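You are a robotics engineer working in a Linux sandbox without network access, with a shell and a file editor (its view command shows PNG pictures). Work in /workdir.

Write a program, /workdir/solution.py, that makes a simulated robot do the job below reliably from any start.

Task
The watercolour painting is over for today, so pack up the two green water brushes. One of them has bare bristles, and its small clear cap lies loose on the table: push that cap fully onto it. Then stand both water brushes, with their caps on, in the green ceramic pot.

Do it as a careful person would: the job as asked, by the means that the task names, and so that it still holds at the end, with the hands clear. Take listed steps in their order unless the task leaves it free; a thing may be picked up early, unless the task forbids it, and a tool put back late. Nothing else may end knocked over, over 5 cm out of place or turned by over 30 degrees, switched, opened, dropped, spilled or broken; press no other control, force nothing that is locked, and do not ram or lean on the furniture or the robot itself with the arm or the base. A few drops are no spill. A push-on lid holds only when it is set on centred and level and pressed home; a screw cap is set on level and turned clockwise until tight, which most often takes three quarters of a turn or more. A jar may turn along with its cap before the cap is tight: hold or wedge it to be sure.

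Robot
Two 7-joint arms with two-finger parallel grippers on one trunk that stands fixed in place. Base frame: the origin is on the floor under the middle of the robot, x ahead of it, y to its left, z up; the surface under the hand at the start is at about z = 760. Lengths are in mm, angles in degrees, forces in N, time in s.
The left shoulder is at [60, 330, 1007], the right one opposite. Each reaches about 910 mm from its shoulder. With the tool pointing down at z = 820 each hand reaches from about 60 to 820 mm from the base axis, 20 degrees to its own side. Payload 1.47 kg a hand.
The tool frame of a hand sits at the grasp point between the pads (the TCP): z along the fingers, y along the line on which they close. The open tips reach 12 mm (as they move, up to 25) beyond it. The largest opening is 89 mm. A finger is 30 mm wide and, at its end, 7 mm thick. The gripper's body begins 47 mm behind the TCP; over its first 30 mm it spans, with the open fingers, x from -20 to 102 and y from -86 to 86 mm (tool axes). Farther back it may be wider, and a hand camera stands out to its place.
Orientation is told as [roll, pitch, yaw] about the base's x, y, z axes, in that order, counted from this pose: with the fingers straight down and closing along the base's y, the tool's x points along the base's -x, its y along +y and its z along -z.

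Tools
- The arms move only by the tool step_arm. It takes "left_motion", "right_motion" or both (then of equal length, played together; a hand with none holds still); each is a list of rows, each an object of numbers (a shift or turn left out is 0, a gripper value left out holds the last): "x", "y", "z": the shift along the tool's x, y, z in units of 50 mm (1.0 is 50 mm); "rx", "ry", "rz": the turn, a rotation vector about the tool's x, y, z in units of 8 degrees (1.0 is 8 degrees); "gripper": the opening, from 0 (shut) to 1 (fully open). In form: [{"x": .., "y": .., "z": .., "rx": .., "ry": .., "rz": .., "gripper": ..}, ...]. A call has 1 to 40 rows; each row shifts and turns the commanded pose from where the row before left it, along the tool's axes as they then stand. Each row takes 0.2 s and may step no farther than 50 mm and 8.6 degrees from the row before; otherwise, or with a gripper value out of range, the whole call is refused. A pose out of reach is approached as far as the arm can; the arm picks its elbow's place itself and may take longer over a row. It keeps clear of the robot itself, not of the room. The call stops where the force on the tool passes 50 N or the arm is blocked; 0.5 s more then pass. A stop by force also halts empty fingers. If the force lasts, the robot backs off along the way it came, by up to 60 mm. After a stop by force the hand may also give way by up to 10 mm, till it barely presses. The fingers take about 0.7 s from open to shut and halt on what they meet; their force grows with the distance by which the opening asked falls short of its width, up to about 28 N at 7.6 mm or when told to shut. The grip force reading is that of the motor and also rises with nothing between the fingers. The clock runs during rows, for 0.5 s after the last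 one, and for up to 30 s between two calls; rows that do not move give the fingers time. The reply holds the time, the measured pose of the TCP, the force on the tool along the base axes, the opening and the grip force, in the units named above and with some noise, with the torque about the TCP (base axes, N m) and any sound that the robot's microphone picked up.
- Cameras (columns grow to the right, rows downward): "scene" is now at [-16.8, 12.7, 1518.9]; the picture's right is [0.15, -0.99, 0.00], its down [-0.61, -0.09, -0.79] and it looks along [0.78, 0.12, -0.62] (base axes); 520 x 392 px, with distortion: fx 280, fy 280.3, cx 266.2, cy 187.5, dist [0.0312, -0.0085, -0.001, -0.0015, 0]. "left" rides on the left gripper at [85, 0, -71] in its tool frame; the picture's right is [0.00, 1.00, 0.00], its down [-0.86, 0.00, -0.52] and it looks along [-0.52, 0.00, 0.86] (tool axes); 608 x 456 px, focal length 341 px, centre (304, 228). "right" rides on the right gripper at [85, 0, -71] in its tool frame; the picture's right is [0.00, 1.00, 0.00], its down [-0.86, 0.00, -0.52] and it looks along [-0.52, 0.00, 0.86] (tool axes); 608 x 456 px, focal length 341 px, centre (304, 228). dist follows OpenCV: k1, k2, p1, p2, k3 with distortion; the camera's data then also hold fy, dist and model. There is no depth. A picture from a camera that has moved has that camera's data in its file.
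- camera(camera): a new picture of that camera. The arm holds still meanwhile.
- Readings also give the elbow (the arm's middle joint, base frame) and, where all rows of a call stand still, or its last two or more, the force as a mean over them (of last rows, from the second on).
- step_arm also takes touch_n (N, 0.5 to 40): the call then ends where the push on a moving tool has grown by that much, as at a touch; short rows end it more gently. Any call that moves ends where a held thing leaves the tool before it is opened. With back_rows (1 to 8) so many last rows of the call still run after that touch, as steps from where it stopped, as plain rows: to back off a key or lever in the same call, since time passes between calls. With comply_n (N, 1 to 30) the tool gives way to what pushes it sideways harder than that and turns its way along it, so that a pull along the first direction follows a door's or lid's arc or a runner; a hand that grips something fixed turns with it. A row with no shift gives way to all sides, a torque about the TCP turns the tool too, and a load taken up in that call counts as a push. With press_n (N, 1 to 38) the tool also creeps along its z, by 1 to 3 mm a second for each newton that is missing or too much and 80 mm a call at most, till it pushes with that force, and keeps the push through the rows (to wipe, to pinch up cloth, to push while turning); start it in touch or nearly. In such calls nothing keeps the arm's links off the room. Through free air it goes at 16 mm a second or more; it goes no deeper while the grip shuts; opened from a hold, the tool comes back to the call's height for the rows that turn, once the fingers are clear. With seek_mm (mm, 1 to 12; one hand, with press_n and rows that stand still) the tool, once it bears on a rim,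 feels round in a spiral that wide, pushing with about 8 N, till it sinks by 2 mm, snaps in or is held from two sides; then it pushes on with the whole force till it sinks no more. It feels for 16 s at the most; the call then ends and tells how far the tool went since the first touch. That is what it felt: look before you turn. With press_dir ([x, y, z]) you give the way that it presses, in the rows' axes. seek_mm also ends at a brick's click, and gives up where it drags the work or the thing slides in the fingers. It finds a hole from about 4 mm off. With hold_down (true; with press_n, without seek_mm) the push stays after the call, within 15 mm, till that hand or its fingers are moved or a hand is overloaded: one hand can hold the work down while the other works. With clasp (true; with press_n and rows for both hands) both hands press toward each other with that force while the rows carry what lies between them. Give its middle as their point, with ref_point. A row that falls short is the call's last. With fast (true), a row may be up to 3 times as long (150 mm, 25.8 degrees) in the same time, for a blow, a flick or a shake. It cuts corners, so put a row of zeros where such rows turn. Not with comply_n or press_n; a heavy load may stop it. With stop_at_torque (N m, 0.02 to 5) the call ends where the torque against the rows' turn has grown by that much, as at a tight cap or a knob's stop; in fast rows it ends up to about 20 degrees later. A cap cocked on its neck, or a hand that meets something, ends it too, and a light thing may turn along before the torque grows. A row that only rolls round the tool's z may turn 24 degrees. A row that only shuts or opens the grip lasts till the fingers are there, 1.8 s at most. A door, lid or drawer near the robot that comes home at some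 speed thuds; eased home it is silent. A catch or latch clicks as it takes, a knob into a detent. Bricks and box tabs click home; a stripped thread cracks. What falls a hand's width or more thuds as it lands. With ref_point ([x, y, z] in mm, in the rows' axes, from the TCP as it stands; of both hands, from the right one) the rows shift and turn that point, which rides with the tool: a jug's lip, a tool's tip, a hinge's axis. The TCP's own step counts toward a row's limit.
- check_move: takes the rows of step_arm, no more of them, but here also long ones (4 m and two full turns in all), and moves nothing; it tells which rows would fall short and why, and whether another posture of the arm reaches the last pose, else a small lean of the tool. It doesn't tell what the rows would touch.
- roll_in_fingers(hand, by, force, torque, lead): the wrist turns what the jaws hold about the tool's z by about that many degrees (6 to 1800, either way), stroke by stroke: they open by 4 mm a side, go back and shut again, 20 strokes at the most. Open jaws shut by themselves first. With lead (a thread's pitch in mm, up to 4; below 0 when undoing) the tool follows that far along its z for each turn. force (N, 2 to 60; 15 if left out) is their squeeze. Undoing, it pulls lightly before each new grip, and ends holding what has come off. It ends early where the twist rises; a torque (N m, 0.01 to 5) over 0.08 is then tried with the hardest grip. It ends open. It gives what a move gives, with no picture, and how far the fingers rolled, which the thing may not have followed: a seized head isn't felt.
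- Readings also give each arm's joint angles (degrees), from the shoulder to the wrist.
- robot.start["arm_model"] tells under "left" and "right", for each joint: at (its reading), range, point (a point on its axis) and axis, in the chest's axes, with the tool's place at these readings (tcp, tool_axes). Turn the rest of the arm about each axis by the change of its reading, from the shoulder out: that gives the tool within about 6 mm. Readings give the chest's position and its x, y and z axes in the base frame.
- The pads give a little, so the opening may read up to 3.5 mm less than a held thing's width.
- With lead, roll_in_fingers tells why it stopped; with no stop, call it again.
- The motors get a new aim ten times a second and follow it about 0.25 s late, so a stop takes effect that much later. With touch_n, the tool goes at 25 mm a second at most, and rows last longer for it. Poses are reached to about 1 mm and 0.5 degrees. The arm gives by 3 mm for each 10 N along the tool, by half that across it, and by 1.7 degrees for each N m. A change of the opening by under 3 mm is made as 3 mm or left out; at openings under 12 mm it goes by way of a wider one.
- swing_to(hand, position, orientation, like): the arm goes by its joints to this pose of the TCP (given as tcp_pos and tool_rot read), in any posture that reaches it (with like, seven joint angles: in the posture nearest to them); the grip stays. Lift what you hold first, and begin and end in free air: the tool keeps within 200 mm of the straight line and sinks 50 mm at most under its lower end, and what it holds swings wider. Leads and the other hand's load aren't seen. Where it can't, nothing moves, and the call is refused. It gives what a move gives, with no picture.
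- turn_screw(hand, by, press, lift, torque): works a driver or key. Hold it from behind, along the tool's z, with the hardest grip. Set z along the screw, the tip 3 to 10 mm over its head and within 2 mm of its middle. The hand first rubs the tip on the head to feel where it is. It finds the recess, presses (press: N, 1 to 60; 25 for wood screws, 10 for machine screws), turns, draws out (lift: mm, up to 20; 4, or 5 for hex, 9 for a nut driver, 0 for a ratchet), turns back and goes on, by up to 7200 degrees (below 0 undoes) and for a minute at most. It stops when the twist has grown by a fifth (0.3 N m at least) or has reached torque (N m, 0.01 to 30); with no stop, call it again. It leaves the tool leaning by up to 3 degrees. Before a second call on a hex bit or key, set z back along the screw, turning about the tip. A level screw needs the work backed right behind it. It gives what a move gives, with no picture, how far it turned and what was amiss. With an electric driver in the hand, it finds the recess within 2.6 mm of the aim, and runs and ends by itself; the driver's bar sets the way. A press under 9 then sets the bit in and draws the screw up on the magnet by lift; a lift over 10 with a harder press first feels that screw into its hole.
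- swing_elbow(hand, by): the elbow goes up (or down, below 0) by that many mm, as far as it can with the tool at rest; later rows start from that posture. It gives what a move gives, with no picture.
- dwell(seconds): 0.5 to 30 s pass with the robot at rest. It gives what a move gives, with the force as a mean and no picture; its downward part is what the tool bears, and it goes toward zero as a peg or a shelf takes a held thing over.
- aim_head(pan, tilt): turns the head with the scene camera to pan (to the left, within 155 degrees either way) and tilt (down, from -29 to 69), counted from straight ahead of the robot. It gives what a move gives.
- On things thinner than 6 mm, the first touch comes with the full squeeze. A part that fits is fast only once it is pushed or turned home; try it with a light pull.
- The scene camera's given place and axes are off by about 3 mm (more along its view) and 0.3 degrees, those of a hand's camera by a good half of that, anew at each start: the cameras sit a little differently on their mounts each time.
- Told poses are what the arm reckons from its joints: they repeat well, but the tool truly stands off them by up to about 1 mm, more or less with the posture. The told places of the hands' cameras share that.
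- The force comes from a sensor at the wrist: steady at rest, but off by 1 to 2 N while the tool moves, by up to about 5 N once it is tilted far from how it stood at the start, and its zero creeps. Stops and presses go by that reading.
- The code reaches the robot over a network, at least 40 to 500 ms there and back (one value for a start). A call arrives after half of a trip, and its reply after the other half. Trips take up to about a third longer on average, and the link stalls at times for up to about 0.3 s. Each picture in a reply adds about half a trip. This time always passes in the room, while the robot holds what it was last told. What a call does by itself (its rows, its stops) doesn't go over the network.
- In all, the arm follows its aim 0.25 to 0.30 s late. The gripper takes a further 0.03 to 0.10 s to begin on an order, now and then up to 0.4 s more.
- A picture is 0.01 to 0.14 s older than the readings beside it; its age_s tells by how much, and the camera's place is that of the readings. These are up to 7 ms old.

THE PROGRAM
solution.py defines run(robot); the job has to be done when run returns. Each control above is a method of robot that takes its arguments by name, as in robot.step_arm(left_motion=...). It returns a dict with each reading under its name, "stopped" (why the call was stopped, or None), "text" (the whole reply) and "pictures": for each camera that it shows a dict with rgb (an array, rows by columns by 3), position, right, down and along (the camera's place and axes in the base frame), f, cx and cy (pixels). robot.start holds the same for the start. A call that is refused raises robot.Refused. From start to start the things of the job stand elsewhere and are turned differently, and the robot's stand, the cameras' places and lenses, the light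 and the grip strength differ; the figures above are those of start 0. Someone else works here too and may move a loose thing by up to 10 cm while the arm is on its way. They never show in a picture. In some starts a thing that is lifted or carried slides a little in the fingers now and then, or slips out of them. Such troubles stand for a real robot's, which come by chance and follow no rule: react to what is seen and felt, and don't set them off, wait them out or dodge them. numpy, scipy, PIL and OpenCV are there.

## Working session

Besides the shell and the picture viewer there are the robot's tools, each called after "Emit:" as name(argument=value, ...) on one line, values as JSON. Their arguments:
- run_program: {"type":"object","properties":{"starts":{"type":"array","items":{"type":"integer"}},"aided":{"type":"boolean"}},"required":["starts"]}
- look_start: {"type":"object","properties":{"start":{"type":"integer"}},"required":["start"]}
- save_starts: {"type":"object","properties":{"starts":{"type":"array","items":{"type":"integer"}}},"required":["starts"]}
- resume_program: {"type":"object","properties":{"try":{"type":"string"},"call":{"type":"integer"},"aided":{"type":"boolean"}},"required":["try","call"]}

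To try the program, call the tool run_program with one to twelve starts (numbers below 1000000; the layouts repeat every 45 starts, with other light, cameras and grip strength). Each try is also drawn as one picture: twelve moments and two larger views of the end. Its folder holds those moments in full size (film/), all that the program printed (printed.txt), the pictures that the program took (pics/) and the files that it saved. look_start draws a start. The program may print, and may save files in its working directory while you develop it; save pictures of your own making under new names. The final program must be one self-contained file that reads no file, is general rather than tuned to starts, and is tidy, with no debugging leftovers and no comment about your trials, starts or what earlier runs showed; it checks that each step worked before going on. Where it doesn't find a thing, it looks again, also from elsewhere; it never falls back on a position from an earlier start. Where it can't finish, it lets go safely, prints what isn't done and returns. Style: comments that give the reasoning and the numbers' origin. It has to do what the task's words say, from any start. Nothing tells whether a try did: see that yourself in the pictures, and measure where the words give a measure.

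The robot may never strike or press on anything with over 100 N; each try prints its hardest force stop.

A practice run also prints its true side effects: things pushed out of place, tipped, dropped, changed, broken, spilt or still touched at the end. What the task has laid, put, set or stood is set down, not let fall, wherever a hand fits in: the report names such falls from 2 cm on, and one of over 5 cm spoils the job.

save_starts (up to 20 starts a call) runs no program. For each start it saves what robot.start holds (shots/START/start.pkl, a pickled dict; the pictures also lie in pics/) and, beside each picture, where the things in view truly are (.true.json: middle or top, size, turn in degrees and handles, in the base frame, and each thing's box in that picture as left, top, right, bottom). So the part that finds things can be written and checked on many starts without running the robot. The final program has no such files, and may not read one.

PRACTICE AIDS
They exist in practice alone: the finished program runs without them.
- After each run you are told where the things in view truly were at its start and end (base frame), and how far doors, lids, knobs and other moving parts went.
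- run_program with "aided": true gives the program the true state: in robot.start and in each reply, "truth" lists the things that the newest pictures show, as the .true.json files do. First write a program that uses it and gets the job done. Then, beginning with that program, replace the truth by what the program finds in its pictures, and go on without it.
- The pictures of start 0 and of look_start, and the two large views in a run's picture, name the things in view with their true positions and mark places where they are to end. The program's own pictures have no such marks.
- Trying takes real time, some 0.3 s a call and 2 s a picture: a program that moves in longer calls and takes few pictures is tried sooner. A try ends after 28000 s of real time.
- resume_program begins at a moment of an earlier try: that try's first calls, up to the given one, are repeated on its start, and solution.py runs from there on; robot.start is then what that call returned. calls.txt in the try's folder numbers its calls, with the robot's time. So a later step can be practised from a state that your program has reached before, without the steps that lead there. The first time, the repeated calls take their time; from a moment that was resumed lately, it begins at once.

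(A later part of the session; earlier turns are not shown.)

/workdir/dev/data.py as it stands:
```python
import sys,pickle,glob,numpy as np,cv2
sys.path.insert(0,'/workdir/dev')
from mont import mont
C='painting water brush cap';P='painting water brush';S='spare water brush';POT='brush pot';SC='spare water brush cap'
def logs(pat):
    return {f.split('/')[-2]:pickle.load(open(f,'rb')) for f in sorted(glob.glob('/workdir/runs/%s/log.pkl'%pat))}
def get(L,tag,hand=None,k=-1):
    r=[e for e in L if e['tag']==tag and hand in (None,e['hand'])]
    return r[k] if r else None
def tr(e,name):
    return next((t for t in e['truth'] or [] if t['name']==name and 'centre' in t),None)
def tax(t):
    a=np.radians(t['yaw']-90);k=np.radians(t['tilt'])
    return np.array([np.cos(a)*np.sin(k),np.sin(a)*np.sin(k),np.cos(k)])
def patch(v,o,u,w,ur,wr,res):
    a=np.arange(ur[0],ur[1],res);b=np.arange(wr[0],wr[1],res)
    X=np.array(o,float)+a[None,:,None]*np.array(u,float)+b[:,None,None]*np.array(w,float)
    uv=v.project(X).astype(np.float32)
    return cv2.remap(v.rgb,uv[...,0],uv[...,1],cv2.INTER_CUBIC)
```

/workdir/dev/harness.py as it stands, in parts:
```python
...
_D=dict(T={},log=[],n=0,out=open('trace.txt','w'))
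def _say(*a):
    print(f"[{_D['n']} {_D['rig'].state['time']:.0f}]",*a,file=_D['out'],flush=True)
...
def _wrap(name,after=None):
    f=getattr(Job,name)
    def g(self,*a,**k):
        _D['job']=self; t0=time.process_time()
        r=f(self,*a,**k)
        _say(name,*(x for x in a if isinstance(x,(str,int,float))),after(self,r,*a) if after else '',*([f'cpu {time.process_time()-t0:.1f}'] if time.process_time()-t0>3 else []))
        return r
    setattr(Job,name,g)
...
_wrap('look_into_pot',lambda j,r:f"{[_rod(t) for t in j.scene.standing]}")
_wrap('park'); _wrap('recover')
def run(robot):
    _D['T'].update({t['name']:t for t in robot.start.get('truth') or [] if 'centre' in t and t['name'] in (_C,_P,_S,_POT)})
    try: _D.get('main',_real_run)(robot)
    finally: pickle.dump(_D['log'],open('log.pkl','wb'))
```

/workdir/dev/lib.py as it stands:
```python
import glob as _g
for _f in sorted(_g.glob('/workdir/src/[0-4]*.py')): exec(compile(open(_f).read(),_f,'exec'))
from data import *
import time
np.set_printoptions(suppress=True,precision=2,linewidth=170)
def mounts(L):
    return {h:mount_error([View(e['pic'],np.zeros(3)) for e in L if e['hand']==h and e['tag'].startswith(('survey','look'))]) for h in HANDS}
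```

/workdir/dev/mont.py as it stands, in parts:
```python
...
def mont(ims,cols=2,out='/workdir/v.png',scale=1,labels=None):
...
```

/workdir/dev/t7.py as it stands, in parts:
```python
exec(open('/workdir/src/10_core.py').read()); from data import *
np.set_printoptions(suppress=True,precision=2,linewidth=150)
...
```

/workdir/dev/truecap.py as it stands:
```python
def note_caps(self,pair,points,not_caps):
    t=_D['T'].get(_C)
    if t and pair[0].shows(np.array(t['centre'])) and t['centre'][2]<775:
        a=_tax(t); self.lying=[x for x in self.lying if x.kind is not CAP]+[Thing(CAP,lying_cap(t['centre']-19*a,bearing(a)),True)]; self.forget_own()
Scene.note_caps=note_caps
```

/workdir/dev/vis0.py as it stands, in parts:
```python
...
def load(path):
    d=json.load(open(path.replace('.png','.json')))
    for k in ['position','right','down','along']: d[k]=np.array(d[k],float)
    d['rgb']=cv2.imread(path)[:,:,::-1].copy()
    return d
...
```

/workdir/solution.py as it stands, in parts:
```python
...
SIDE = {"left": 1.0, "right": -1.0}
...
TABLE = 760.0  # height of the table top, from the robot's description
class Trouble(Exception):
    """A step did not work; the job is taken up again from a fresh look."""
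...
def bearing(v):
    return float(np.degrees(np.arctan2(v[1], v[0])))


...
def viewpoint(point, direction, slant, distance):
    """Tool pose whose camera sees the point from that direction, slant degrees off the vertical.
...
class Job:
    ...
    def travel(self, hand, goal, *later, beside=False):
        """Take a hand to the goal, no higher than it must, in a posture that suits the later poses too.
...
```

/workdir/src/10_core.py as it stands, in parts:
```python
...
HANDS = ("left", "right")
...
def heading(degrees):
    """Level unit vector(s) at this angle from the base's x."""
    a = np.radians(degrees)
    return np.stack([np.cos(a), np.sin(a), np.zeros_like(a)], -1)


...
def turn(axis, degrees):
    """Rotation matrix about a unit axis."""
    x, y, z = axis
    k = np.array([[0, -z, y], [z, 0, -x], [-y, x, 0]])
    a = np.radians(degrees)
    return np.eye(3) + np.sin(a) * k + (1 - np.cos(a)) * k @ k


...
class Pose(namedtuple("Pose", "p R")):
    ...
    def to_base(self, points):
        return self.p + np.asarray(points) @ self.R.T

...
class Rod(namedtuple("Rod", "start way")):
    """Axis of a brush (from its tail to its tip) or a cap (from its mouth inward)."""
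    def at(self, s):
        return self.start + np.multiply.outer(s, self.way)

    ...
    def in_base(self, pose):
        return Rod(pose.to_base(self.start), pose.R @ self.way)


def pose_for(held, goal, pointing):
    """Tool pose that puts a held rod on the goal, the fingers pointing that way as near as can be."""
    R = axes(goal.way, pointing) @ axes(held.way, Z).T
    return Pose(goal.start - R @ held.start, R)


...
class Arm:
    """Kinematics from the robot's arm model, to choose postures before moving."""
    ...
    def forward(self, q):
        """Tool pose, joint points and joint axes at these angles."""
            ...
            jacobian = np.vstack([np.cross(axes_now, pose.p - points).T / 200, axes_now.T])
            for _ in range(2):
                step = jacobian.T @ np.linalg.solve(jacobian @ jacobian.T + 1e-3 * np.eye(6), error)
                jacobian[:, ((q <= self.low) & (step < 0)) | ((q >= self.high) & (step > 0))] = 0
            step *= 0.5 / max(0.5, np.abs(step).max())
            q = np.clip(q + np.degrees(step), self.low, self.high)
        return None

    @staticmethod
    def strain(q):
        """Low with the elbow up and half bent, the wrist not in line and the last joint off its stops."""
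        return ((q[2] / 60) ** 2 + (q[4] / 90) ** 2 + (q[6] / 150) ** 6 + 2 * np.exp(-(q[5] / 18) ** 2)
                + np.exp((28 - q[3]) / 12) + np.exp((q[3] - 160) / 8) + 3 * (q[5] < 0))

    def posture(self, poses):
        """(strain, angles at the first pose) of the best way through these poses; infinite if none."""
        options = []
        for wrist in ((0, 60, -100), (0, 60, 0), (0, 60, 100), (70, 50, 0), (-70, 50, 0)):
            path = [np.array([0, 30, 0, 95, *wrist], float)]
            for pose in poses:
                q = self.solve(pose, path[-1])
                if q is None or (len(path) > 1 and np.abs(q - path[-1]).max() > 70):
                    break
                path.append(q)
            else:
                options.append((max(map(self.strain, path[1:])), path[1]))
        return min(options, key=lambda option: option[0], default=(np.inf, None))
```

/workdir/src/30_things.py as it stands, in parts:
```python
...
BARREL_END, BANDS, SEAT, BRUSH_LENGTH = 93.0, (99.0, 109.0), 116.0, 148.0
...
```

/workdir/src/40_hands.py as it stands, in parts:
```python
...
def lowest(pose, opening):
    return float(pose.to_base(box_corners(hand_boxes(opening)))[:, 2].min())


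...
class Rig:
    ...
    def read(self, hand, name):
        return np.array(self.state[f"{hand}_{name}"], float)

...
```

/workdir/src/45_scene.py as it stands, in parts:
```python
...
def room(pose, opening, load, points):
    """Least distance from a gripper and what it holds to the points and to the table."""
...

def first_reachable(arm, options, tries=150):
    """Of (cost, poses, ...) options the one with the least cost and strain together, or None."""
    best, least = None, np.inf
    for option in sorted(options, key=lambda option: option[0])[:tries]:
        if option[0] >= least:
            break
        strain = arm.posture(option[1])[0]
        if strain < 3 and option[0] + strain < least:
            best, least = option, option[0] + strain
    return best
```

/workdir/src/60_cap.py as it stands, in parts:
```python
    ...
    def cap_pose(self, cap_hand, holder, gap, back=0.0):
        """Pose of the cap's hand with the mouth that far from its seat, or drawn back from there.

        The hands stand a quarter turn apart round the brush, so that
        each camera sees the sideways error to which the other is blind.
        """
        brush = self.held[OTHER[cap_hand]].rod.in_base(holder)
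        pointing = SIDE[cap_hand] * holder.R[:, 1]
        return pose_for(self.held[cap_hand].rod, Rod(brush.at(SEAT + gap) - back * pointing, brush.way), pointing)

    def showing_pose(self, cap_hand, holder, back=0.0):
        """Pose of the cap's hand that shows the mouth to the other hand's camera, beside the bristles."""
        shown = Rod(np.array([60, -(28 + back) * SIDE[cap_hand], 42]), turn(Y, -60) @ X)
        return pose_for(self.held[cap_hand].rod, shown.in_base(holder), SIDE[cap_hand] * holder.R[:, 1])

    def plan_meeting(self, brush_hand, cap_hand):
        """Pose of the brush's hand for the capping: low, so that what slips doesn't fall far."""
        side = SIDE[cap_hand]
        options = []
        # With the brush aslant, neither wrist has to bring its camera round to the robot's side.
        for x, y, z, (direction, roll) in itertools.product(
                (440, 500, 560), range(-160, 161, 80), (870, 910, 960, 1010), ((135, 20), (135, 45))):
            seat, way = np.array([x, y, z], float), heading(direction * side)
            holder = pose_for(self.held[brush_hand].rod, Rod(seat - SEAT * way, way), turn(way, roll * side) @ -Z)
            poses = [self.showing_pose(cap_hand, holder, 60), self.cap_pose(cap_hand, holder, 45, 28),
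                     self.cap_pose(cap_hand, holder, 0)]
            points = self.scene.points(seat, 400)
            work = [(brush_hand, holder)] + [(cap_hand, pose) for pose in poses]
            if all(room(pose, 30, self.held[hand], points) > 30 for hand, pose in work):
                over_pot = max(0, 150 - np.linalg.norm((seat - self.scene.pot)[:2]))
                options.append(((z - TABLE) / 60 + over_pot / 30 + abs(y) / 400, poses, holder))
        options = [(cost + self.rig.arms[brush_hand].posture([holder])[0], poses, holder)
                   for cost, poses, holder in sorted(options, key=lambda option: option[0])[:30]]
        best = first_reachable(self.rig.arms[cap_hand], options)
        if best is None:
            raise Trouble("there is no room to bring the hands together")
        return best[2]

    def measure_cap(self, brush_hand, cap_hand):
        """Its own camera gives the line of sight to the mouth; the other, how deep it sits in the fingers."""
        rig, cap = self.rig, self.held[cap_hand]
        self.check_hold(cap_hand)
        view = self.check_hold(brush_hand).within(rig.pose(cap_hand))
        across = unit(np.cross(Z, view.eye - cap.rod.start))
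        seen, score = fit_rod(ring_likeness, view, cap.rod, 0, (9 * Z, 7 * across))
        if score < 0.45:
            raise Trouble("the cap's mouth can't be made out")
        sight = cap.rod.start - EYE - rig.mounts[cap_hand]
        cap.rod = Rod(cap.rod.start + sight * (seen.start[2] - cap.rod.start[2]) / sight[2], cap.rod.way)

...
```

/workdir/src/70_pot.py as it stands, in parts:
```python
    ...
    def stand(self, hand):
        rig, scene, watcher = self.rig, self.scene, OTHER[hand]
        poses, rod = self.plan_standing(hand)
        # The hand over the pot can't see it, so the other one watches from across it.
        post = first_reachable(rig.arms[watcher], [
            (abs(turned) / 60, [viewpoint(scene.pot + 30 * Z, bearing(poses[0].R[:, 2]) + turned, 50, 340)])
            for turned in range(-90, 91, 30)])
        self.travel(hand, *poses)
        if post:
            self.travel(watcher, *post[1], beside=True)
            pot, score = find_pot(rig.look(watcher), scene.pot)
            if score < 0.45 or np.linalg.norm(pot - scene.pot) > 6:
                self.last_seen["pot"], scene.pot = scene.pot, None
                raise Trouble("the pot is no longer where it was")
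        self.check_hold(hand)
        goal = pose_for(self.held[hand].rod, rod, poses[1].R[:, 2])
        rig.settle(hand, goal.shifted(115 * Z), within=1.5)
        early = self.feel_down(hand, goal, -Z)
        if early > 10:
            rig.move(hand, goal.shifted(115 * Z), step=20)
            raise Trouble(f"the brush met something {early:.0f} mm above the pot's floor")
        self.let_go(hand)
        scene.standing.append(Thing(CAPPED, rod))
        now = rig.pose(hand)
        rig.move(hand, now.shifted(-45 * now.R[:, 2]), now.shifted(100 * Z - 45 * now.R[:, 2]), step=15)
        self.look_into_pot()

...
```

View /workdir/runs/014_start6/film/03_200s.png

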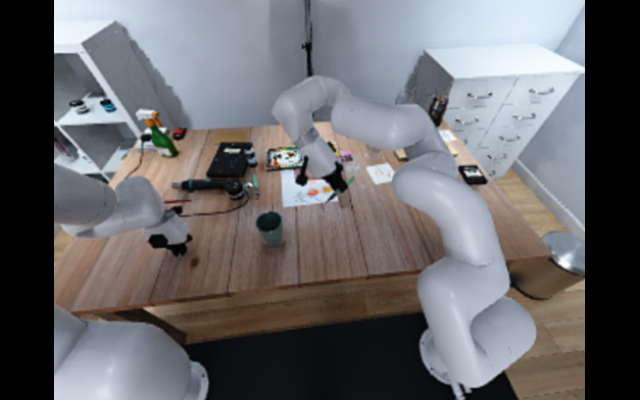

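```bash
cd /workdir; cat > dev/t12.py <<'E'
import sys; sys.path.insert(0,'/workdir/dev')
from lib import *
st=pickle.load(open('shots/0/start.pkl','rb'))
arms={h:Arm(st,h) for h in HANDS}
for h in HANDS:
    q=np.array(st[h+'_joint angles']); p,pts,ax=arms[h].forward(q); print(h,q,'\n',pts.round(0),st[h+'_elbow'],p.p)
for k in range(0,45,6):
    s=pickle.load(open(f'shots/{k}/start.pkl','rb')); print(s['chest position'],np.round(s['chest axes'],3).ravel(),s['left_tcp_pos'],s['right_tcp_pos'],s['left_tool_rot'])
def skel(h,q):
    p,pts,_=arms[h].forward(q); n=[pts[1],pts[3],pts[4],pts[5],pts[6],p.to_base([0,0,-170])]
    return np.vstack([np.linspace(a,b,6) for a,b in zip(n,n[1:])])
brush=Rod(np.array([-66,0,18.]),X); cap=Rod(np.array([14,0,20.]),-X)
res=[]
for az in (45,68,90,112,135,158):
  for r1 in (-90,-68,-45,-22,0,22,45,68,90):
    for sg in (1,-1):
      r2=r1+90*sg
      if abs(r2)>91: continue
      row=[]
      for M in ([440,0,900],[520,0,900],[600,0,900]):
        way=heading(az); M=np.array(M,float)
        H=pose_for(brush,Rod(M-SEAT*way,way),turn(way,r1)@-Z); Cp=pose_for(cap,Rod(M,way),turn(way,r2)@-Z)
        s1,q1=arms['right'].posture([H]); s2,q2=arms['left'].posture([Cp])
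        if q1 is None or q2 is None: row.append(None); continue
        a,b=skel('right',q1),skel('left',q2); d=np.linalg.norm(a[:,None]-b,axis=-1).min()
        row.append((round(s1,2),round(s2,2),int(d)))
      if any(r and r[0]+r[1]<3 for r in row): print(az,r1,r2,[r and tuple(map(float,r)) for r in row])
E
python3 dev/t12.py
```

```text
left [  38.6  -19.7  -15.8  124.5   -5.4   74.6 -154.9] 
 [[  60.  330. 1007.]
 [  60.  330. 1007.]
 [ -17.  392. 1283.]
 [  29.  373. 1300.]
 [ 350.  231. 1283.]
 [ 350.  231. 1283.]
 [ 418.  198. 1186.]] [29.0, 373.0, 1300.0] [ 418.09  198.31 1036.39]
right [-26.8   7.6 -15.3  98.1   2.   74.6 137.5] 
 [[  60. -330. 1007.]
 [  60. -330. 1007.]
 [  95. -347. 1298.]
 [ 133. -382. 1291.]
 [ 393. -617. 1274.]
 [ 393. -617. 1274.]
 [ 449. -669. 1177.]] [133.2, -382.1, 1291.1] [ 449.18 -668.99 1027.54]
[-0.0, 0.1, 1007.1] [ 1. -0.  0.  0.  1.  0.  0.  0.  1.] [418.2, 198.5, 1036.4] [449.4, -668.9, 1028.0] [0.0, 0.0, 0.0]
[-0.0, 0.2, 1007.0] [ 1. -0.  0.  0.  1.  0.  0.  0.  1.] [399.3, 234.3, 1088.0] [452.7, -95.1, 1027.6] [-0.1, 0.0, 0.0]
[-0.1, 0.1, 1006.9] [1. 0. 0. 0. 1. 0. 0. 0. 1.] [400.1, 232.0, 1064.1] [491.7, -612.9, 997.8] [0.0, 0.0, 0.0]
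[-0.1, 0.0, 1007.1] [ 1. -0.  0.  0.  1.  0.  0.  0.  1.] [431.6, 166.2, 1024.9] [404.8, -224.7, 1029.4] [0.0, 0.0, -0.2]
[0.2, 0.0, 1007.0] [1. 0. 0. 0. 1. 0. 0. 0. 1.] [487.2, 309.1, 1052.8] [454.4, -89.4, 1034.2] [0.2, -0.2, -0.1]
[0.1, 0.1, 1006.9] [ 1. -0.  0.  0.  1.  0.  0.  0.  1.] [546.2, 340.9, 1022.1] [441.6, -139.4, 1014.5] [0.0, 0.0, 0.0]
[0.1, 0.1, 1006.9] [ 1. -0.  0.  0.  1.  0.  0.  0.  1.] [439.2, 245.9, 1059.6] [444.9, -127.7, 1045.1] [0.0, 0.0, 0.0]
[-0.2, 0.1, 1007.2] [ 1. -0.  0.  0.  1.  0.  0.  0.  1.] [408.0, 218.6, 1029.1] [429.5, -172.4, 1075.8] [0.0, 0.0, 0.0]
45 -90 0 [(0.54, 0.15, 233.0), (0.63, 0.14, 243.0), (0.73, 0.16, 225.0)]
45 -68 22 [(0.47, 0.11, 190.0), (0.48, 0.19, 146.0), None]
45 68 -22 [(0.32, 0.5, 247.0), (0.3, 0.44, 247.0), (0.43, 0.3, 247.0)]
45 90 0 [(0.42, 0.15, 247.0), (0.44, 0.14, 247.0), (1.89, 0.16, 247.0)]
68 -90 0 [(1.03, 0.07, 247.0), (1.17, 0.04, 247.0), (1.29, 0.05, 247.0)]
68 -68 22 [(0.91, 0.05, 247.0), (0.93, 0.1, 221.0), None]
68 -45 45 [(0.61, 0.36, 175.0), None, None]
68 22 -68 [(0.05, 2.92, 247.0), (0.04, 3.0, 247.0), (0.08, 3.21, 247.0)]
68 68 -22 [(0.19, 0.39, 247.0), (0.97, 0.25, 247.0), None]
68 90 0 [(0.33, 0.07, 247.0), None, None]
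90 -90 0 [(2.11, 0.05, 247.0), (2.1, 0.02, 246.0), (2.25, 0.02, 247.0)]
90 -68 22 [(1.84, 0.04, 247.0), (1.78, 0.06, 247.0), None]
90 -45 45 [(1.21, 0.1, 247.0), None, None]
90 0 -90 [(0.05, 1.85, 247.0), (0.02, 1.93, 247.0), (0.02, 2.09, 247.0)]
90 22 -68 [(0.04, 1.6, 247.0), (0.04, 1.6, 247.0), (0.83, 1.71, 238.0)]
90 45 -45 [(0.08, 0.97, 247.0), None, None]
90 68 -22 [(1.04, 0.22, 213.0), None, None]
112 -22 68 [(0.44, 0.23, 247.0), None, None]
112 0 90 [(0.06, 0.44, 247.0), None, None]
112 0 -90 [(0.06, 0.95, 247.0), (0.04, 1.14, 247.0), (0.05, 1.23, 247.0)]
112 22 -68 [(0.05, 0.83, 245.0), (0.09, 0.89, 214.0), None]
112 45 -45 [(0.22, 0.52, 169.0), None, None]
135 -90 0 [(4.13, 0.03, 247.0), (3.2, 0.0, 247.0), (2.89, 0.01, 247.0)]
135 -68 22 [(3.58, 0.08, 247.0), (3.06, 0.06, 247.0), (2.8, 0.08, 247.0)]
135 -22 68 [(0.52, 0.33, 247.0), (0.45, 0.32, 247.0), None]
135 0 90 [(0.15, 0.45, 247.0), (0.15, 0.5, 247.0), None]
135 0 -90 [(0.15, 0.53, 239.0), (0.15, 0.65, 246.0), (0.18, 0.71, 223.0)]
135 22 -68 [(0.11, 0.43, 184.0), (0.24, 0.48, 134.0), None]
158 -90 0 [(2.15, 0.02, 247.0), (1.94, 0.0, 247.0), (1.86, 0.02, 247.0)]
158 -68 22 [(2.07, 0.12, 247.0), (1.86, 0.08, 247.0), (1.81, 0.08, 247.0)]
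158 -45 45 [(2.78, 0.38, 247.0), (3.27, 0.3, 247.0), (2.65, 0.26, 247.0)]
158 -22 68 [(0.97, 0.6, 247.0), (0.88, 0.52, 247.0), (0.78, 0.47, 247.0)]
158 0 90 [(0.34, 0.73, 247.0), (0.37, 0.69, 247.0), (0.46, 0.67, 247.0)]
158 0 -90 [(0.34, 0.38, 222.0), (0.37, 0.54, 239.0), None]
158 22 -68 [(0.26, 0.25, 139.0), (0.44, 0.32, 100.0), None]
```

```bash
cd /workdir; python3 - <<'E'
import re
def sub(f,a,b):
    s=open(f).read(); assert s.count(a)==1,(f,a,s.count(a)); open(f,'w').write(s.replace(a,b))
sub('src/10_core.py','''    @staticmethod
    def strain(q):
        """Low with the elbow up and half bent, the wrist not in line and the last joint off its stops."""
        return ((q[2] / 60) ** 2 + (q[4] / 90) ** 2 + (q[6] / 150) ** 6 + 2 * np.exp(-(q[5] / 18) ** 2)
                + np.exp((28 - q[3]) / 12) + np.exp((q[3] - 160) / 8) + 3 * (q[5] < 0))

    def posture(self, poses):
        """(strain, angles at the first pose) of the best way through these poses; infinite if none."""
''','''    def skeleton(self, q):
        """Points along the links, from the shoulder to the back of the gripper."""
        pose, points, _ = self.forward(q)
        nodes = np.vstack([points[[1, 3, 5, 6]], pose.to_base([0, 0, -170])])
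        return np.linspace(nodes[:-1], nodes[1:], 6).reshape(-1, 3)

    def strain(self, q, other):
        """Low with the elbow up and half bent, the wrist not in line and the last joint off its stops.

        Links are up to 130 mm thick, so the other arm's skeleton counts from 200 mm on.
        """
        apart = np.inf if other is None else np.linalg.norm(self.skeleton(q)[:, None] - other, axis=-1).min()
        return ((q[2] / 60) ** 2 + (q[4] / 90) ** 2 + (q[6] / 150) ** 6 + 2 * np.exp(-(q[5] / 18) ** 2)
                + np.exp((28 - q[3]) / 12) + np.exp((q[3] - 160) / 8) + 3 * (q[5] < 0) + np.exp((190 - apart) / 12))

    def posture(self, poses, other=None):
        """(strain, angles at the first pose) of the best way through these poses; infinite if none."""
''')
sub('src/10_core.py','max(map(self.strain, path[1:]))','max(self.strain(q, other) for q in path[1:])')
E
cat > dev/t13.py <<'E'
import sys; sys.path.insert(0,'/workdir/dev')
from lib import *
st=pickle.load(open('shots/0/start.pkl','rb'))
arms={h:Arm(st,h) for h in HANDS}
brush=Rod(np.array([-66,0,18.]),X); cap=Rod(np.array([14,0,20.]),-X)
def cap_pose(holder,gap,back=0):
    b=brush.in_base(holder); pt=-holder.R[:,1]
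    return pose_for(cap,Rod(b.at(SEAT+gap)-back*pt,b.way),pt)
def showing(holder,back):
    return pose_for(cap,Rod(np.array([60,28+back,42.]),turn(Y,-60)@X).in_base(holder),-holder.R[:,1])
for az,r in ((135,-20),(120,-20),(135,-35),(135,-5)):
  print(az,r)
  for z in (880,980):
   for x in (380,440,500,560):
    row=[]
    for y in range(-160,161,80):
        way=heading(az); M=np.array([x,y,z],float)
        H=pose_for(brush,Rod(M-SEAT*way,way),turn(way,r)@-Z)
        s1,q1=arms['right'].posture([H])
        ps=[showing(H,60),cap_pose(H,45,28),cap_pose(H,0)]
        s2,q2=arms['left'].posture(ps,None if q1 is None else arms['right'].skeleton(q1))
        row.append(f'{s1:5.2f}/{s2:5.2f}')
    print(z,x,*row,'low',[round(lowest(p,30)) for p in [H]+ps])
E
time python3 dev/t13.py
```

```text
135 -20
880 380  1.50/ 0.53  1.04/ 0.49  0.69/ 0.46  0.47/ 0.43  0.39/ 0.42 low [866, 852, 838, 828]
880 440  1.07/ 0.47  0.75/ 0.44  0.54/ 0.41  0.44/ 0.38  0.30/ 0.37 low [866, 852, 838, 828]
880 500  0.91/ 0.93  0.67/ 0.50  0.47/ 0.44  0.30/ 0.42  0.18/ 0.47 low [866, 852, 838, 828]
880 560  0.78/  inf  0.52/  inf  0.34/  inf  0.22/  inf  0.16/  inf low [866, 852, 838, 828]
980 380  0.54/ 0.55  0.30/ 0.50  0.14/ 0.44  0.08/ 0.40  0.13/ 0.38 low [966, 952, 938, 928]
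980 440  0.46/ 0.49  0.27/ 0.44  0.15/ 0.41  0.13/ 0.37  0.19/ 0.35 low [966, 952, 938, 928]
980 500  0.51/ 1.29  0.31/ 0.56  0.22/ 0.47  0.18/ 0.46  0.16/ 0.57 low [966, 952, 938, 928]
980 560  0.56/  inf  0.35/  inf  0.23/  inf  0.17/  inf  0.17/  inf low [966, 952, 938, 928]
120 -20
880 380  1.80/ 0.46  1.11/ 0.40  0.64/ 0.38  0.44/ 0.37  0.24/ 0.39 low [866, 852, 838, 828]
880 440  0.94/  inf  0.70/  inf  0.51/ 0.53  0.31/ 0.45  0.15/ 0.48 low [866, 852, 838, 828]
880 500  0.66/  inf  0.53/  inf  0.37/  inf  0.21/  inf  0.09/  inf low [866, 852, 838, 828]
880 560  0.50/  inf  0.37/  inf  0.24/  inf  0.13/  inf  0.05/  inf low [866, 852, 838, 828]
980 380  0.47/ 0.51  0.24/ 0.42  0.10/ 0.38  0.10/ 0.36  0.19/ 0.36 low [966, 952, 938, 928]
980 440  0.26/  inf  0.13/  inf  0.08/ 0.67  0.11/ 0.53  0.10/ 0.60 low [966, 952, 938, 928]
980 500  0.22/  inf  0.13/  inf  0.09/  inf  0.07/  inf  0.06/  inf low [966, 952, 938, 928]
980 560  0.23/  inf  0.13/  inf  0.07/  inf  0.05/  inf  0.05/  inf low [966, 952, 938, 928]
135 -35
880 380  5.07/ 0.40  4.56/ 0.39  6.00/ 0.38  5.26/ 0.36  2.13/ 0.37 low [862, 878, 865, 848]
880 440  4.13/ 0.34  3.92/ 0.34  3.32/ 0.33  2.44/ 0.32  2.01/ 0.33 low [862, 878, 865, 848]
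880 500  4.68/ 0.43  5.38/ 0.33  2.98/ 0.31  2.18/ 0.30  1.82/ 0.31 low [862, 878, 865, 848]
880 560  2.70/  inf  2.80/  inf  2.44/  inf  1.93/  inf  1.43/  inf low [862, 878, 865, 848]
980 380  1.64/ 0.41  1.31/ 0.39  1.10/ 0.35  0.97/ 0.32  0.78/ 0.32 low [962, 978, 965, 948]
980 440  1.22/ 0.35  1.07/ 0.34  1.01/ 0.31  0.94/ 0.30  0.74/ 0.29 low [962, 978, 965, 948]
980 500  1.36/ 0.90  1.08/ 0.40  0.96/ 0.34  0.81/ 0.32  0.67/ 0.34 low [962, 978, 965, 948]
980 560  1.49/  inf  1.11/  inf  0.86/  inf  0.70/  inf  0.45/  inf low [962, 978, 965, 948]
135 -5
880 380  0.41/ 0.63  0.23/ 0.59  0.18/ 0.54  0.18/ 0.49  0.18/ 0.46 low [871, 803, 814, 811]
880 440  0.35/ 0.60  0.23/ 0.54  0.17/ 0.49  0.14/ 0.45  0.14/ 0.42 low [871, 803, 814, 811]
880 500  0.32/  inf  0.21/ 1.07  0.15/ 0.73  0.13/ 0.78  0.14/  inf low [871, 803, 814, 811]
880 560  0.31/  inf  0.21/  inf  0.16/  inf  0.14/  inf  0.19/  inf low [871, 803, 814, 811]
980 380  0.26/ 0.69  0.16/ 0.60  0.14/ 0.53  0.16/ 0.47  0.21/ 0.43 low [971, 903, 914, 911]
980 440  0.28/ 0.64  0.20/ 0.56  0.17/ 0.50  0.16/ 0.45  0.17/ 0.41 low [971, 903, 914, 911]
980 500  0.31/  inf  0.21/ 0.76  0.16/ 0.63  0.15/ 0.63  0.18/ 1.01 low [971, 903, 914, 911]
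980 560  0.31/  inf  0.22/  inf  0.17/  inf  0.17/  inf  0.75/  inf low [971, 903, 914, 911]
real	0m14.547s
user	0m14.566s
sys	0m0.096s
```

```bash
cd /workdir; cat > dev/ed.py <<'E'
def sub(f,a,b):
    f='/workdir/'+f; s=open(f).read(); assert s.count(a)==1,(f,a,s.count(a)); open(f,'w').write(s.replace(a,b))
E
python3 - <<'E'
import sys; sys.path.insert(0,'dev')
from ed import sub
f='src/60_cap.py'
sub(f,"pointing = SIDE[cap_hand] * holder.R[:, 1]","pointing = -SIDE[cap_hand] * holder.R[:, 1]")
sub(f,"np.array([60, -(28 + back) * SIDE[cap_hand], 42])","np.array([60, (28 + back) * SIDE[cap_hand], 42])")
sub(f,"shown.in_base(holder), SIDE[cap_hand] * holder.R[:, 1])","shown.in_base(holder), -SIDE[cap_hand] * holder.R[:, 1])")
s=open(f).read()
a=s.index("        side = SIDE[cap_hand]\n"); b=s.index("    def measure_cap")
s=s[:a]+'''        # With the brush aslant, neither wrist has to bring its camera round to the robot's
        # side; with its hand leaning to its own side, the arms stay apart.
        way = heading(135 * SIDE[cap_hand])
        pointing = turn(way, -20 * SIDE[cap_hand]) @ -Z
        options = []
        for seat in itertools.product((400, 450, 500), range(-160, 161, 80), (880, 920, 970, 1020)):
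            seat = np.array(seat, float)
            holder = pose_for(self.held[brush_hand].rod, Rod(seat - SEAT * way, way), pointing)
            poses = [self.showing_pose(cap_hand, holder, 60), self.cap_pose(cap_hand, holder, 45, 28),
                     self.cap_pose(cap_hand, holder, 0)]
            points = self.scene.points(seat, 400)
            work = [(brush_hand, holder)] + [(cap_hand, pose) for pose in poses]
            if all(room(pose, 30, self.held[hand], points) > 30 for hand, pose in work):
                over_pot = max(0, 150 - np.linalg.norm((seat - self.scene.pot)[:2]))
                cost = (seat[2] - TABLE) / 60 + over_pot / 30 + np.linalg.norm(seat[:2] - [480, 0]) / 300
                options.append((cost + self.rig.arms[brush_hand].posture([holder])[0], poses, holder))
        best = first_reachable(self.rig.arms[cap_hand], options)
        if best is None:
            raise Trouble("there is no room to bring the hands together")
        return best[2]

'''+s[b:]
open(f,'w').write(s)
sub('src/45_scene.py','def first_reachable(arm, options, tries=150):','def first_reachable(arm, options, other=None, tries=150):')
sub('src/45_scene.py','arm.posture(option[1])[0]','arm.posture(option[1], other)[0]')
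f='src/70_pot.py'
sub(f,'''        # The hand over the pot can't see it, so the other one watches from across it.
        post = first_reachable(rig.arms[watcher], [
            (abs(turned) / 60, [viewpoint(scene.pot + 30 * Z, bearing(poses[0].R[:, 2]) + turned, 50, 340)])
            for turned in range(-90, 91, 30)])
        self.travel(hand, *poses)
''','''        self.travel(hand, *poses)
        # The hand over the pot can't see it, so the other one watches from across it.
        post = first_reachable(rig.arms[watcher], [
            (abs(turned) / 60, [viewpoint(scene.pot + 30 * Z, bearing(poses[0].R[:, 2]) + turned, 50, 340)])
            for turned in range(-90, 91, 30)], rig.arms[hand].skeleton(rig.read(hand, "joint angles")))
''')
sub('dev/harness.py',"_wrap('park'); _wrap('recover')","""_wrap('park'); _wrap('recover')
_step=Job.step
def step(self):
    try: _step(self)
    except Trouble as t:
        _say('TROUBLE',t); _D['tr']=_D.get('tr',0)+1
        if _D['tr']>=_D.get('max_tr',3): raise SystemExit('dev stop')
        raise
Job.step=step""")
E
cat src/*.py dev/harness.py dev/truecap.py > solution.py; python3 -c "import solution"
```

```text
(no output)
```

Emit:
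run_program(starts=[6], aided=true)

```text
start 6: the program ran to its end; ended at 365 s after 226 calls; force stops 0; side effects: none; picture: runs/015_start6/film.png
truly, at the start (base frame, mm): painting water brush middle [652.0, -182.0, 768.0], turned -179.0 degrees; spare water brush middle [705.0, 197.0, 768.0], turned -79.0 degrees; brush pot middle [451.0, 119.0, 810.0], turned 34.0 degrees; stamped watercolour card middle [667.0, -9.0, 760.0], its own corners [[584.0, 87.0, 760.0], [593.0, -131.0, 760.0], [722.0, -125.0, 760.0], [794.0, 96.0, 760.0]], 100% lying open; black gesso jar lid middle [669.0, 270.0, 814.0], turned 5.0 degrees; spare water brush cap middle [646.0, 185.0, 771.0], turned -79.0 degrees; black gesso jar middle [669.0, 270.0, 789.0], turned 5.0 degrees; upper clip handle middle [712.0, 235.0, 770.0], turned to -0.0 degrees (shut 0.0, open 24.0); heat tool switch middle [719.0, 375.0, 804.0], slid to 0.0 (shut 0.0, open 8.0)
truly, at the end (base frame, mm): painting water brush middle [443.0, 113.0, 831.0], turned -157.0 degrees; spare water brush middle [471.0, 126.0, 834.0], turned 27.0 degrees; flat gesso brush middle [659.0, 534.0, 765.0], turned -2.0 degrees; white art board middle [660.0, -500.0, 761.0], turned -3.0 degrees; heat tool cord middle [695.0, 540.0, 767.0]; black ink pad lid middle [660.0, -720.0, 774.0], turned -94.0 degrees; black ink pad middle [660.0, -720.0, 767.0], turned -94.0 degrees; heat tool middle [722.0, 411.0, 782.0], turned 86.0 degrees; black gesso jar lid middle [669.0, 270.0, 814.0], turned 5.0 degrees; black gesso jar middle [669.0, 270.0, 789.0], turned 5.0 degrees
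truly, parts that move: upper clip handle turns from 0 (shut) to 24 (open) degrees: -0 at the start, -0 to -0 on the way, -0 at the end; heat tool switch slides from 0 (shut) to 8 (open) mm: 0 at the start, 0 to 0 on the way, 0 at the end; journal cover turns from 0 (shut) to 189 (open) degrees: -0 at the start, -0 to -0 on the way, -0 at the end
```

```bash
cd /workdir; cut -c1-200 runs/015_start6/trace.txt | sed -n 20,200p; cat runs/015_start6/printed.txt | tail
```

```text
[64 136] park left 
[67 142] sight right bare brush [ 651.9 -254.9  764.4] [-0.01  1.    0.05] [0.79]
[69 144] sight right bare brush [ 652.1 -254.9  764.4] [-0.01  1.    0.05] [0.77]
[71 148] feel_down right early 0.3
[75 151] check_hold right bare brush c[ 7.7 -0.1 17.9] w[ 1.   -0.   -0.02] 19.2 true[ 7.5  0.1 17.9] [0.84]
[76 156] park right 
[79 163] sight left cap [713.9 120.6 766.5] [-1.   -0.08 -0.05] [0.7]
[81 165] sight left cap [714.3 119.9 766.5] [-1.   -0.02 -0.05] [0.83]
[85 171] feel_down left early 0.2
[90 176] check_hold left cap c[-5.6 -0.  21.5] w[-0.99  0.    0.15] 12.4 true[-6.6 -1.1 20.5] [0.83]
[90 176] plan_meeting right left [ 481. -119.  897.] z[ 0.26  0.23 -0.94]
[95 193] check_hold left cap c[-5.6  0.  18.6] w[-1.    0.   -0.01] 12.4 true[-7.1 -0.6 19.7] [0.62]
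[96 193] check_hold right bare brush c[ 7.5 -0.1 18.2] w[ 1.    0.   -0.02] 19.2 true[ 7.6 -0.2 17.9] [0.81]
[96 193] measure_cap right left cap c[-7.1 -0.  20.4] w[-1.    0.   -0.01] 12.4 true[-7.1 -0.6 19.7] [0.68]
[98 197] measure_brush right left bare brush c[ 8.3 -0.1 19.3] w[ 1.    0.   -0.07] 19.2 true[ 7.6 -0.4 17.9] | cap c[-8.3 -0.3 20.4] w[-1.    0.   -0.01] 12.4 true[-6.9 -0.4 19.6] [0.71, 0.53]
[100 202] gap right left 2.0 F[-0.91  1.14  1.23] w 19.2 12.4
[102 205] gap right left 2.0 F[-3.32  1.15  0.14] w 19.2 12.4
[103 206] gap right left 1.6 F[-7.19  2.03 -0.35] w 19.2 12.4
[104 207] gap right left 1.4 F[-11.1    2.36  -0.06] w 19.2 12.4
[105 209] gap right left 1.4 F[-13.57   2.13  -0.34] w 19.2 12.4
[106 210] gap right left 1.6 F[-17.89   3.4   -0.79] w 19.2 12.4
[107 211] gap right left 1.5 F[-20.9    4.01  -1.31] w 19.2 12.4
[108 212] gap right left 1.6 F[-24.56   3.55  -1.71] w 19.2 12.4
[109 214] gap right left 1.5 F[-27.61   3.8   -2.16] w 19.2 12.4
[110 215] gap right left 1.5 F[-31.01   3.66  -2.78] w 19.2 12.4
[111 216] gap right left 1.2 F[-34.02   4.24  -2.18] w 19.2 12.4
[112 218] HEARD snap
[112 218] gap right left -3.2 F[-32.28   3.74  -0.6 ] w 19.2 12.4
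[113 219] gap right left -4.3 F[-33.33   4.93   0.79] w 19.2 12.4
[114 220] gap right left -13.7 F[-26.58   4.57   3.01] w 19.2 12.4
[115 221] gap right left -14.2 F[-30.44   5.93   3.89] w 19.2 12.4
[116 223] gap right left -14.3 F[-33.54   7.66   4.48] w 19.2 12.8
[117 224] gap right left -14.3 F[-36.38   8.49   4.89] w 19.2 12.8
[118 225] gap right left -20.3 F[-34.39   9.35   5.4 ] w 19.2 12.8
[119 226] gap right left -20.1 F[-37.45   9.8    5.82] w 19.2 12.8
[120 228] gap right left -20.1 F[-41.32  11.33   5.9 ] w 19.2 12.8
[121 229] gap right left -20.3 F[-41.49  11.49   5.84] w 19.2 12.8
[121 229] press 41 40.4
[122 230] gap right left -20.7 F[-36.69  11.38   5.01] w 19.2 12.8
[123 232] gap right left -20.8 F[-30.78  10.27   5.7 ] w 19.2 12.8
[124 233] gap right left -20.8 F[-25.87   9.5    6.12] w 19.2 12.8
[125 234] gap right left -20.8 F[-20.96   9.78   6.47] w 19.2 12.8
[126 235] gap right left -20.7 F[-15.67   9.61   7.5 ] w 19.2 12.8
[127 237] gap right left -20.8 F[-9.98  9.74  8.05] w 19.2 12.8
[128 238] gap right left -20.8 F[-4.67  8.81  7.67] w 19.2 12.8
[129 239] gap right left -21.0 F[0.39 8.48 8.2 ] w 19.2 12.8
[130 241] gap right left -21.0 F[1.79 8.22 8.43] w 19.2 12.8
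[130 241] press -3.5 -2.9
[131 242] gap right left -20.5 F[-0.4   9.58  8.17] w 19.2 12.8
[132 243] gap right left -20.5 F[-0.99 10.11  7.96] w 19.2 12.8
[132 243] press 0 -0.1
[135 247] check_hold left capped brush c[29.6  0.5 26.1] w[-1.   -0.01  0.01] 12.4 true[34.  -0.2 20.3] [0.6]
[135 247] plan_standing left foot [  7.   4. -93.] way [-0.3  -0.17  0.94] z[-0.82 -0.47 -0.33]
[136 254] park right 
[140 267] check_hold left capped brush c[23.9  0.7 34.2] w[-0.99  0.   -0.1 ] 12.4 true[33.4 -0.1 20.2] [0.51]
[143 276] feel_down left early 2.3
[146 288] park right 
[152 299] look_into_pot ['capped brush [458.7 123.2 767. ] [-0.3  -0.17  0.94]']
[152 299] plan_grasp left capped brush cost 1.6 proper True [127.8   0.8  22.6] z[-0.03  0.12 -0.99]
[155 306] sight left capped brush [778.8 211.3 764.4] [-0.98 -0.19  0.05] [0.54]
[157 308] sight left capped brush [778.9 211.7 764.4] [-0.98 -0.19  0.05] [0.52]
[159 312] feel_down left early 0.3
[163 316] check_hold left capped brush c[53.3  1.1 15.7] w[-1.   -0.01  0.09] 12.8 true[51.1  0.6 20.2] [0.63]
[163 316] plan_standing left foot [ -5.  26. -93.] way [ 0.3  -0.17  0.94] z[ 0.3  -0.94 -0.17]
[167 330] check_hold left capped brush c[49.6  0.7 22.5] w[-1.   -0.02 -0.04] 12.8 true[51.3  0.6 19.3] [0.43]
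[169 339] feel_down left early 1.6
[172 348] park right 
[178 360] look_into_pot ['capped brush [458.7 123.2 767. ] [-0.3  -0.17  0.94]', 'capped brush [446.9 145.2 767. ] [ 0.3  -0.17  0.94]']
[179 365] park left 
[179 365] park right 
```

View /workdir/runs/015_start6/film.png

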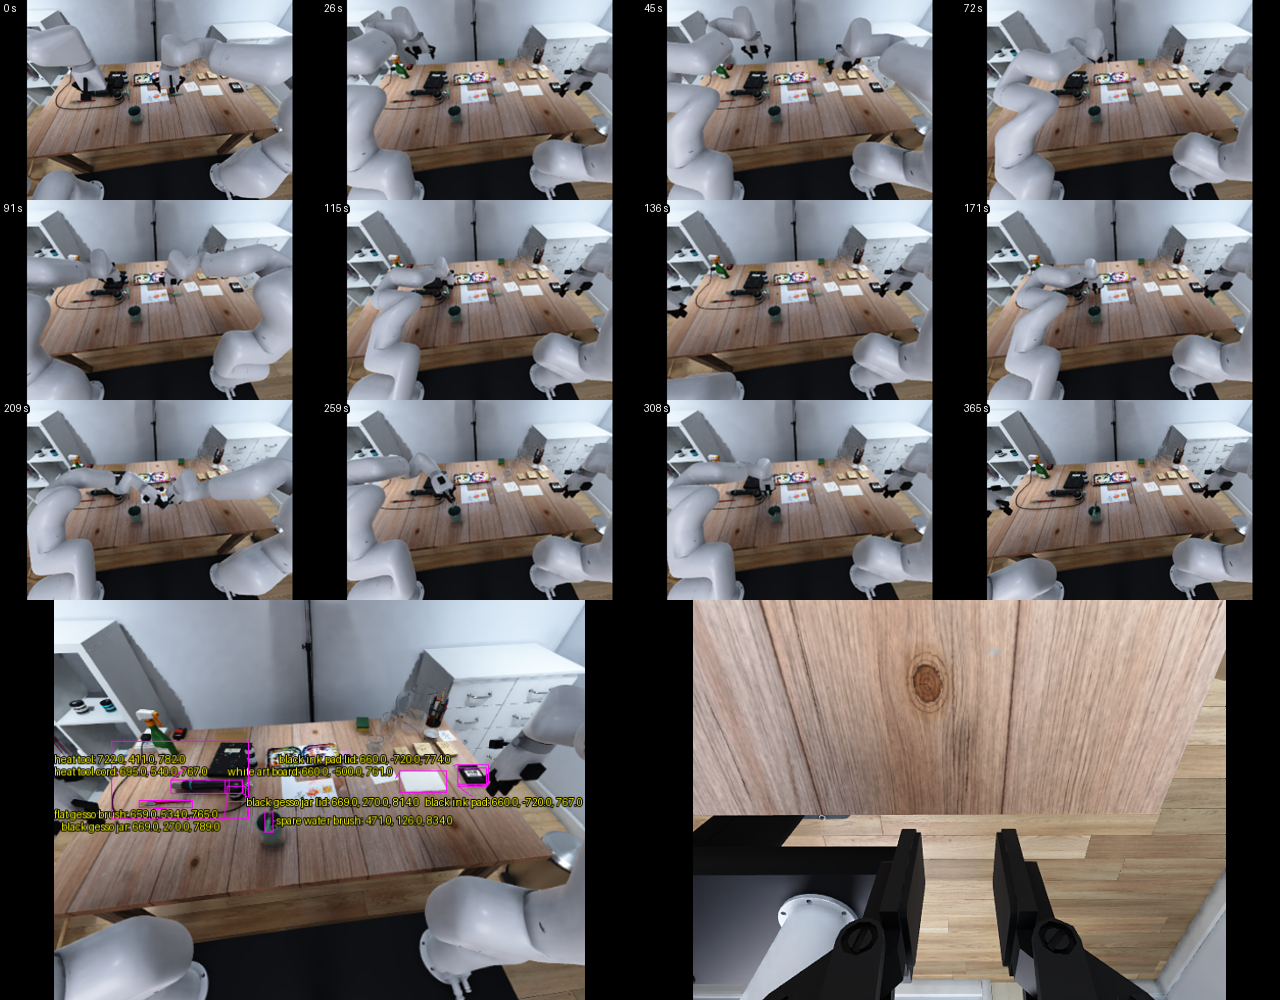

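```bash
cd /workdir; grep -h "heldP1\|heldC1" runs/012_start*/printed.txt; grep -rh -i "click\|snap" runs/0*/printed.txt | cut -c1-250 | head; python3 - <<'E'
import sys; sys.path.insert(0,'dev')
from lib import *
L=logs('015_start6')['015_start6']
print([(e['n'],e['tag'],e['hand'][0]) for e in L if e['n']>85])
ims=[e['pic']['rgb'][...,::-1] for e in L if e['n']>85 and e['tag'] not in('sight',)]
lab=[f"{e['n']} {e['tag']} {e['hand']}" for e in L if e['n']>85 and e['tag'] not in('sight',)]
mont(ims,4,scale=0.66,labels=lab)
E
```

```text
heldP1 31.2 [ 8.   0.1 17.6] 19.1 28.1
heldC1 44.0 [-6.3  0.3 22.1] 11.9 27.4
heldP1 34.4 [ 8.3 -0.1 17.3] 19.1 28.1
heldC1 47.8 [-5.  -0.1 19.1] 12.5 28.0
heldP1 31.3 [ 8.8  0.2 17.3] 19.1 28.3
heldC1 44.0 [-5.4  0.3 23. ] 12.2 27.8
heldP1 34.8 [ 8.  -0.  17.6] 19.2 27.6
heldC1 48.7 [-5.7 -0.4 20.8] 12.5 28.3
heldP1 35.5 [ 8.4 -0.1 18.4] 19.2 28.6
MOVED 50.4 heldC1 spare water brush cap [646.0, 235.0, 771.0] [648.0, 228.0, 772.0] -79.0 -76.0 87
heldC1 50.4 [-6.6 -0.5 20.3] 12.4 28.3
heldP1 37.8 [ 8.6  0.1 18. ] 19.2 27.8
MOVED 53.7 heldC1 spare water brush cap [646.0, 185.0, 771.0] [647.0, 179.0, 772.0] -79.0 -76.0 87
heldC1 53.7 [-4.  -0.5 22. ] 12.4 27.6
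[(90, 'check_hold', 'l'), (95, 'check_hold', 'l'), (96, 'check_hold', 'r'), (98, 'measure_brush', 'l'), (135, 'check_hold', 'l'), (139, 'stand', 'r'), (140, 'check_hold', 'l'), (150, 'pair_over', 'l'), (152, 'pair_over', 'l'), (155, 'sight', 'l'), (157, 'sight', 'l'), (163, 'check_hold', 'l'), (166, 'stand', 'r'), (167, 'check_hold', 'l'), (176, 'pair_over', 'l'), (178, 'pair_over', 'l')]
```

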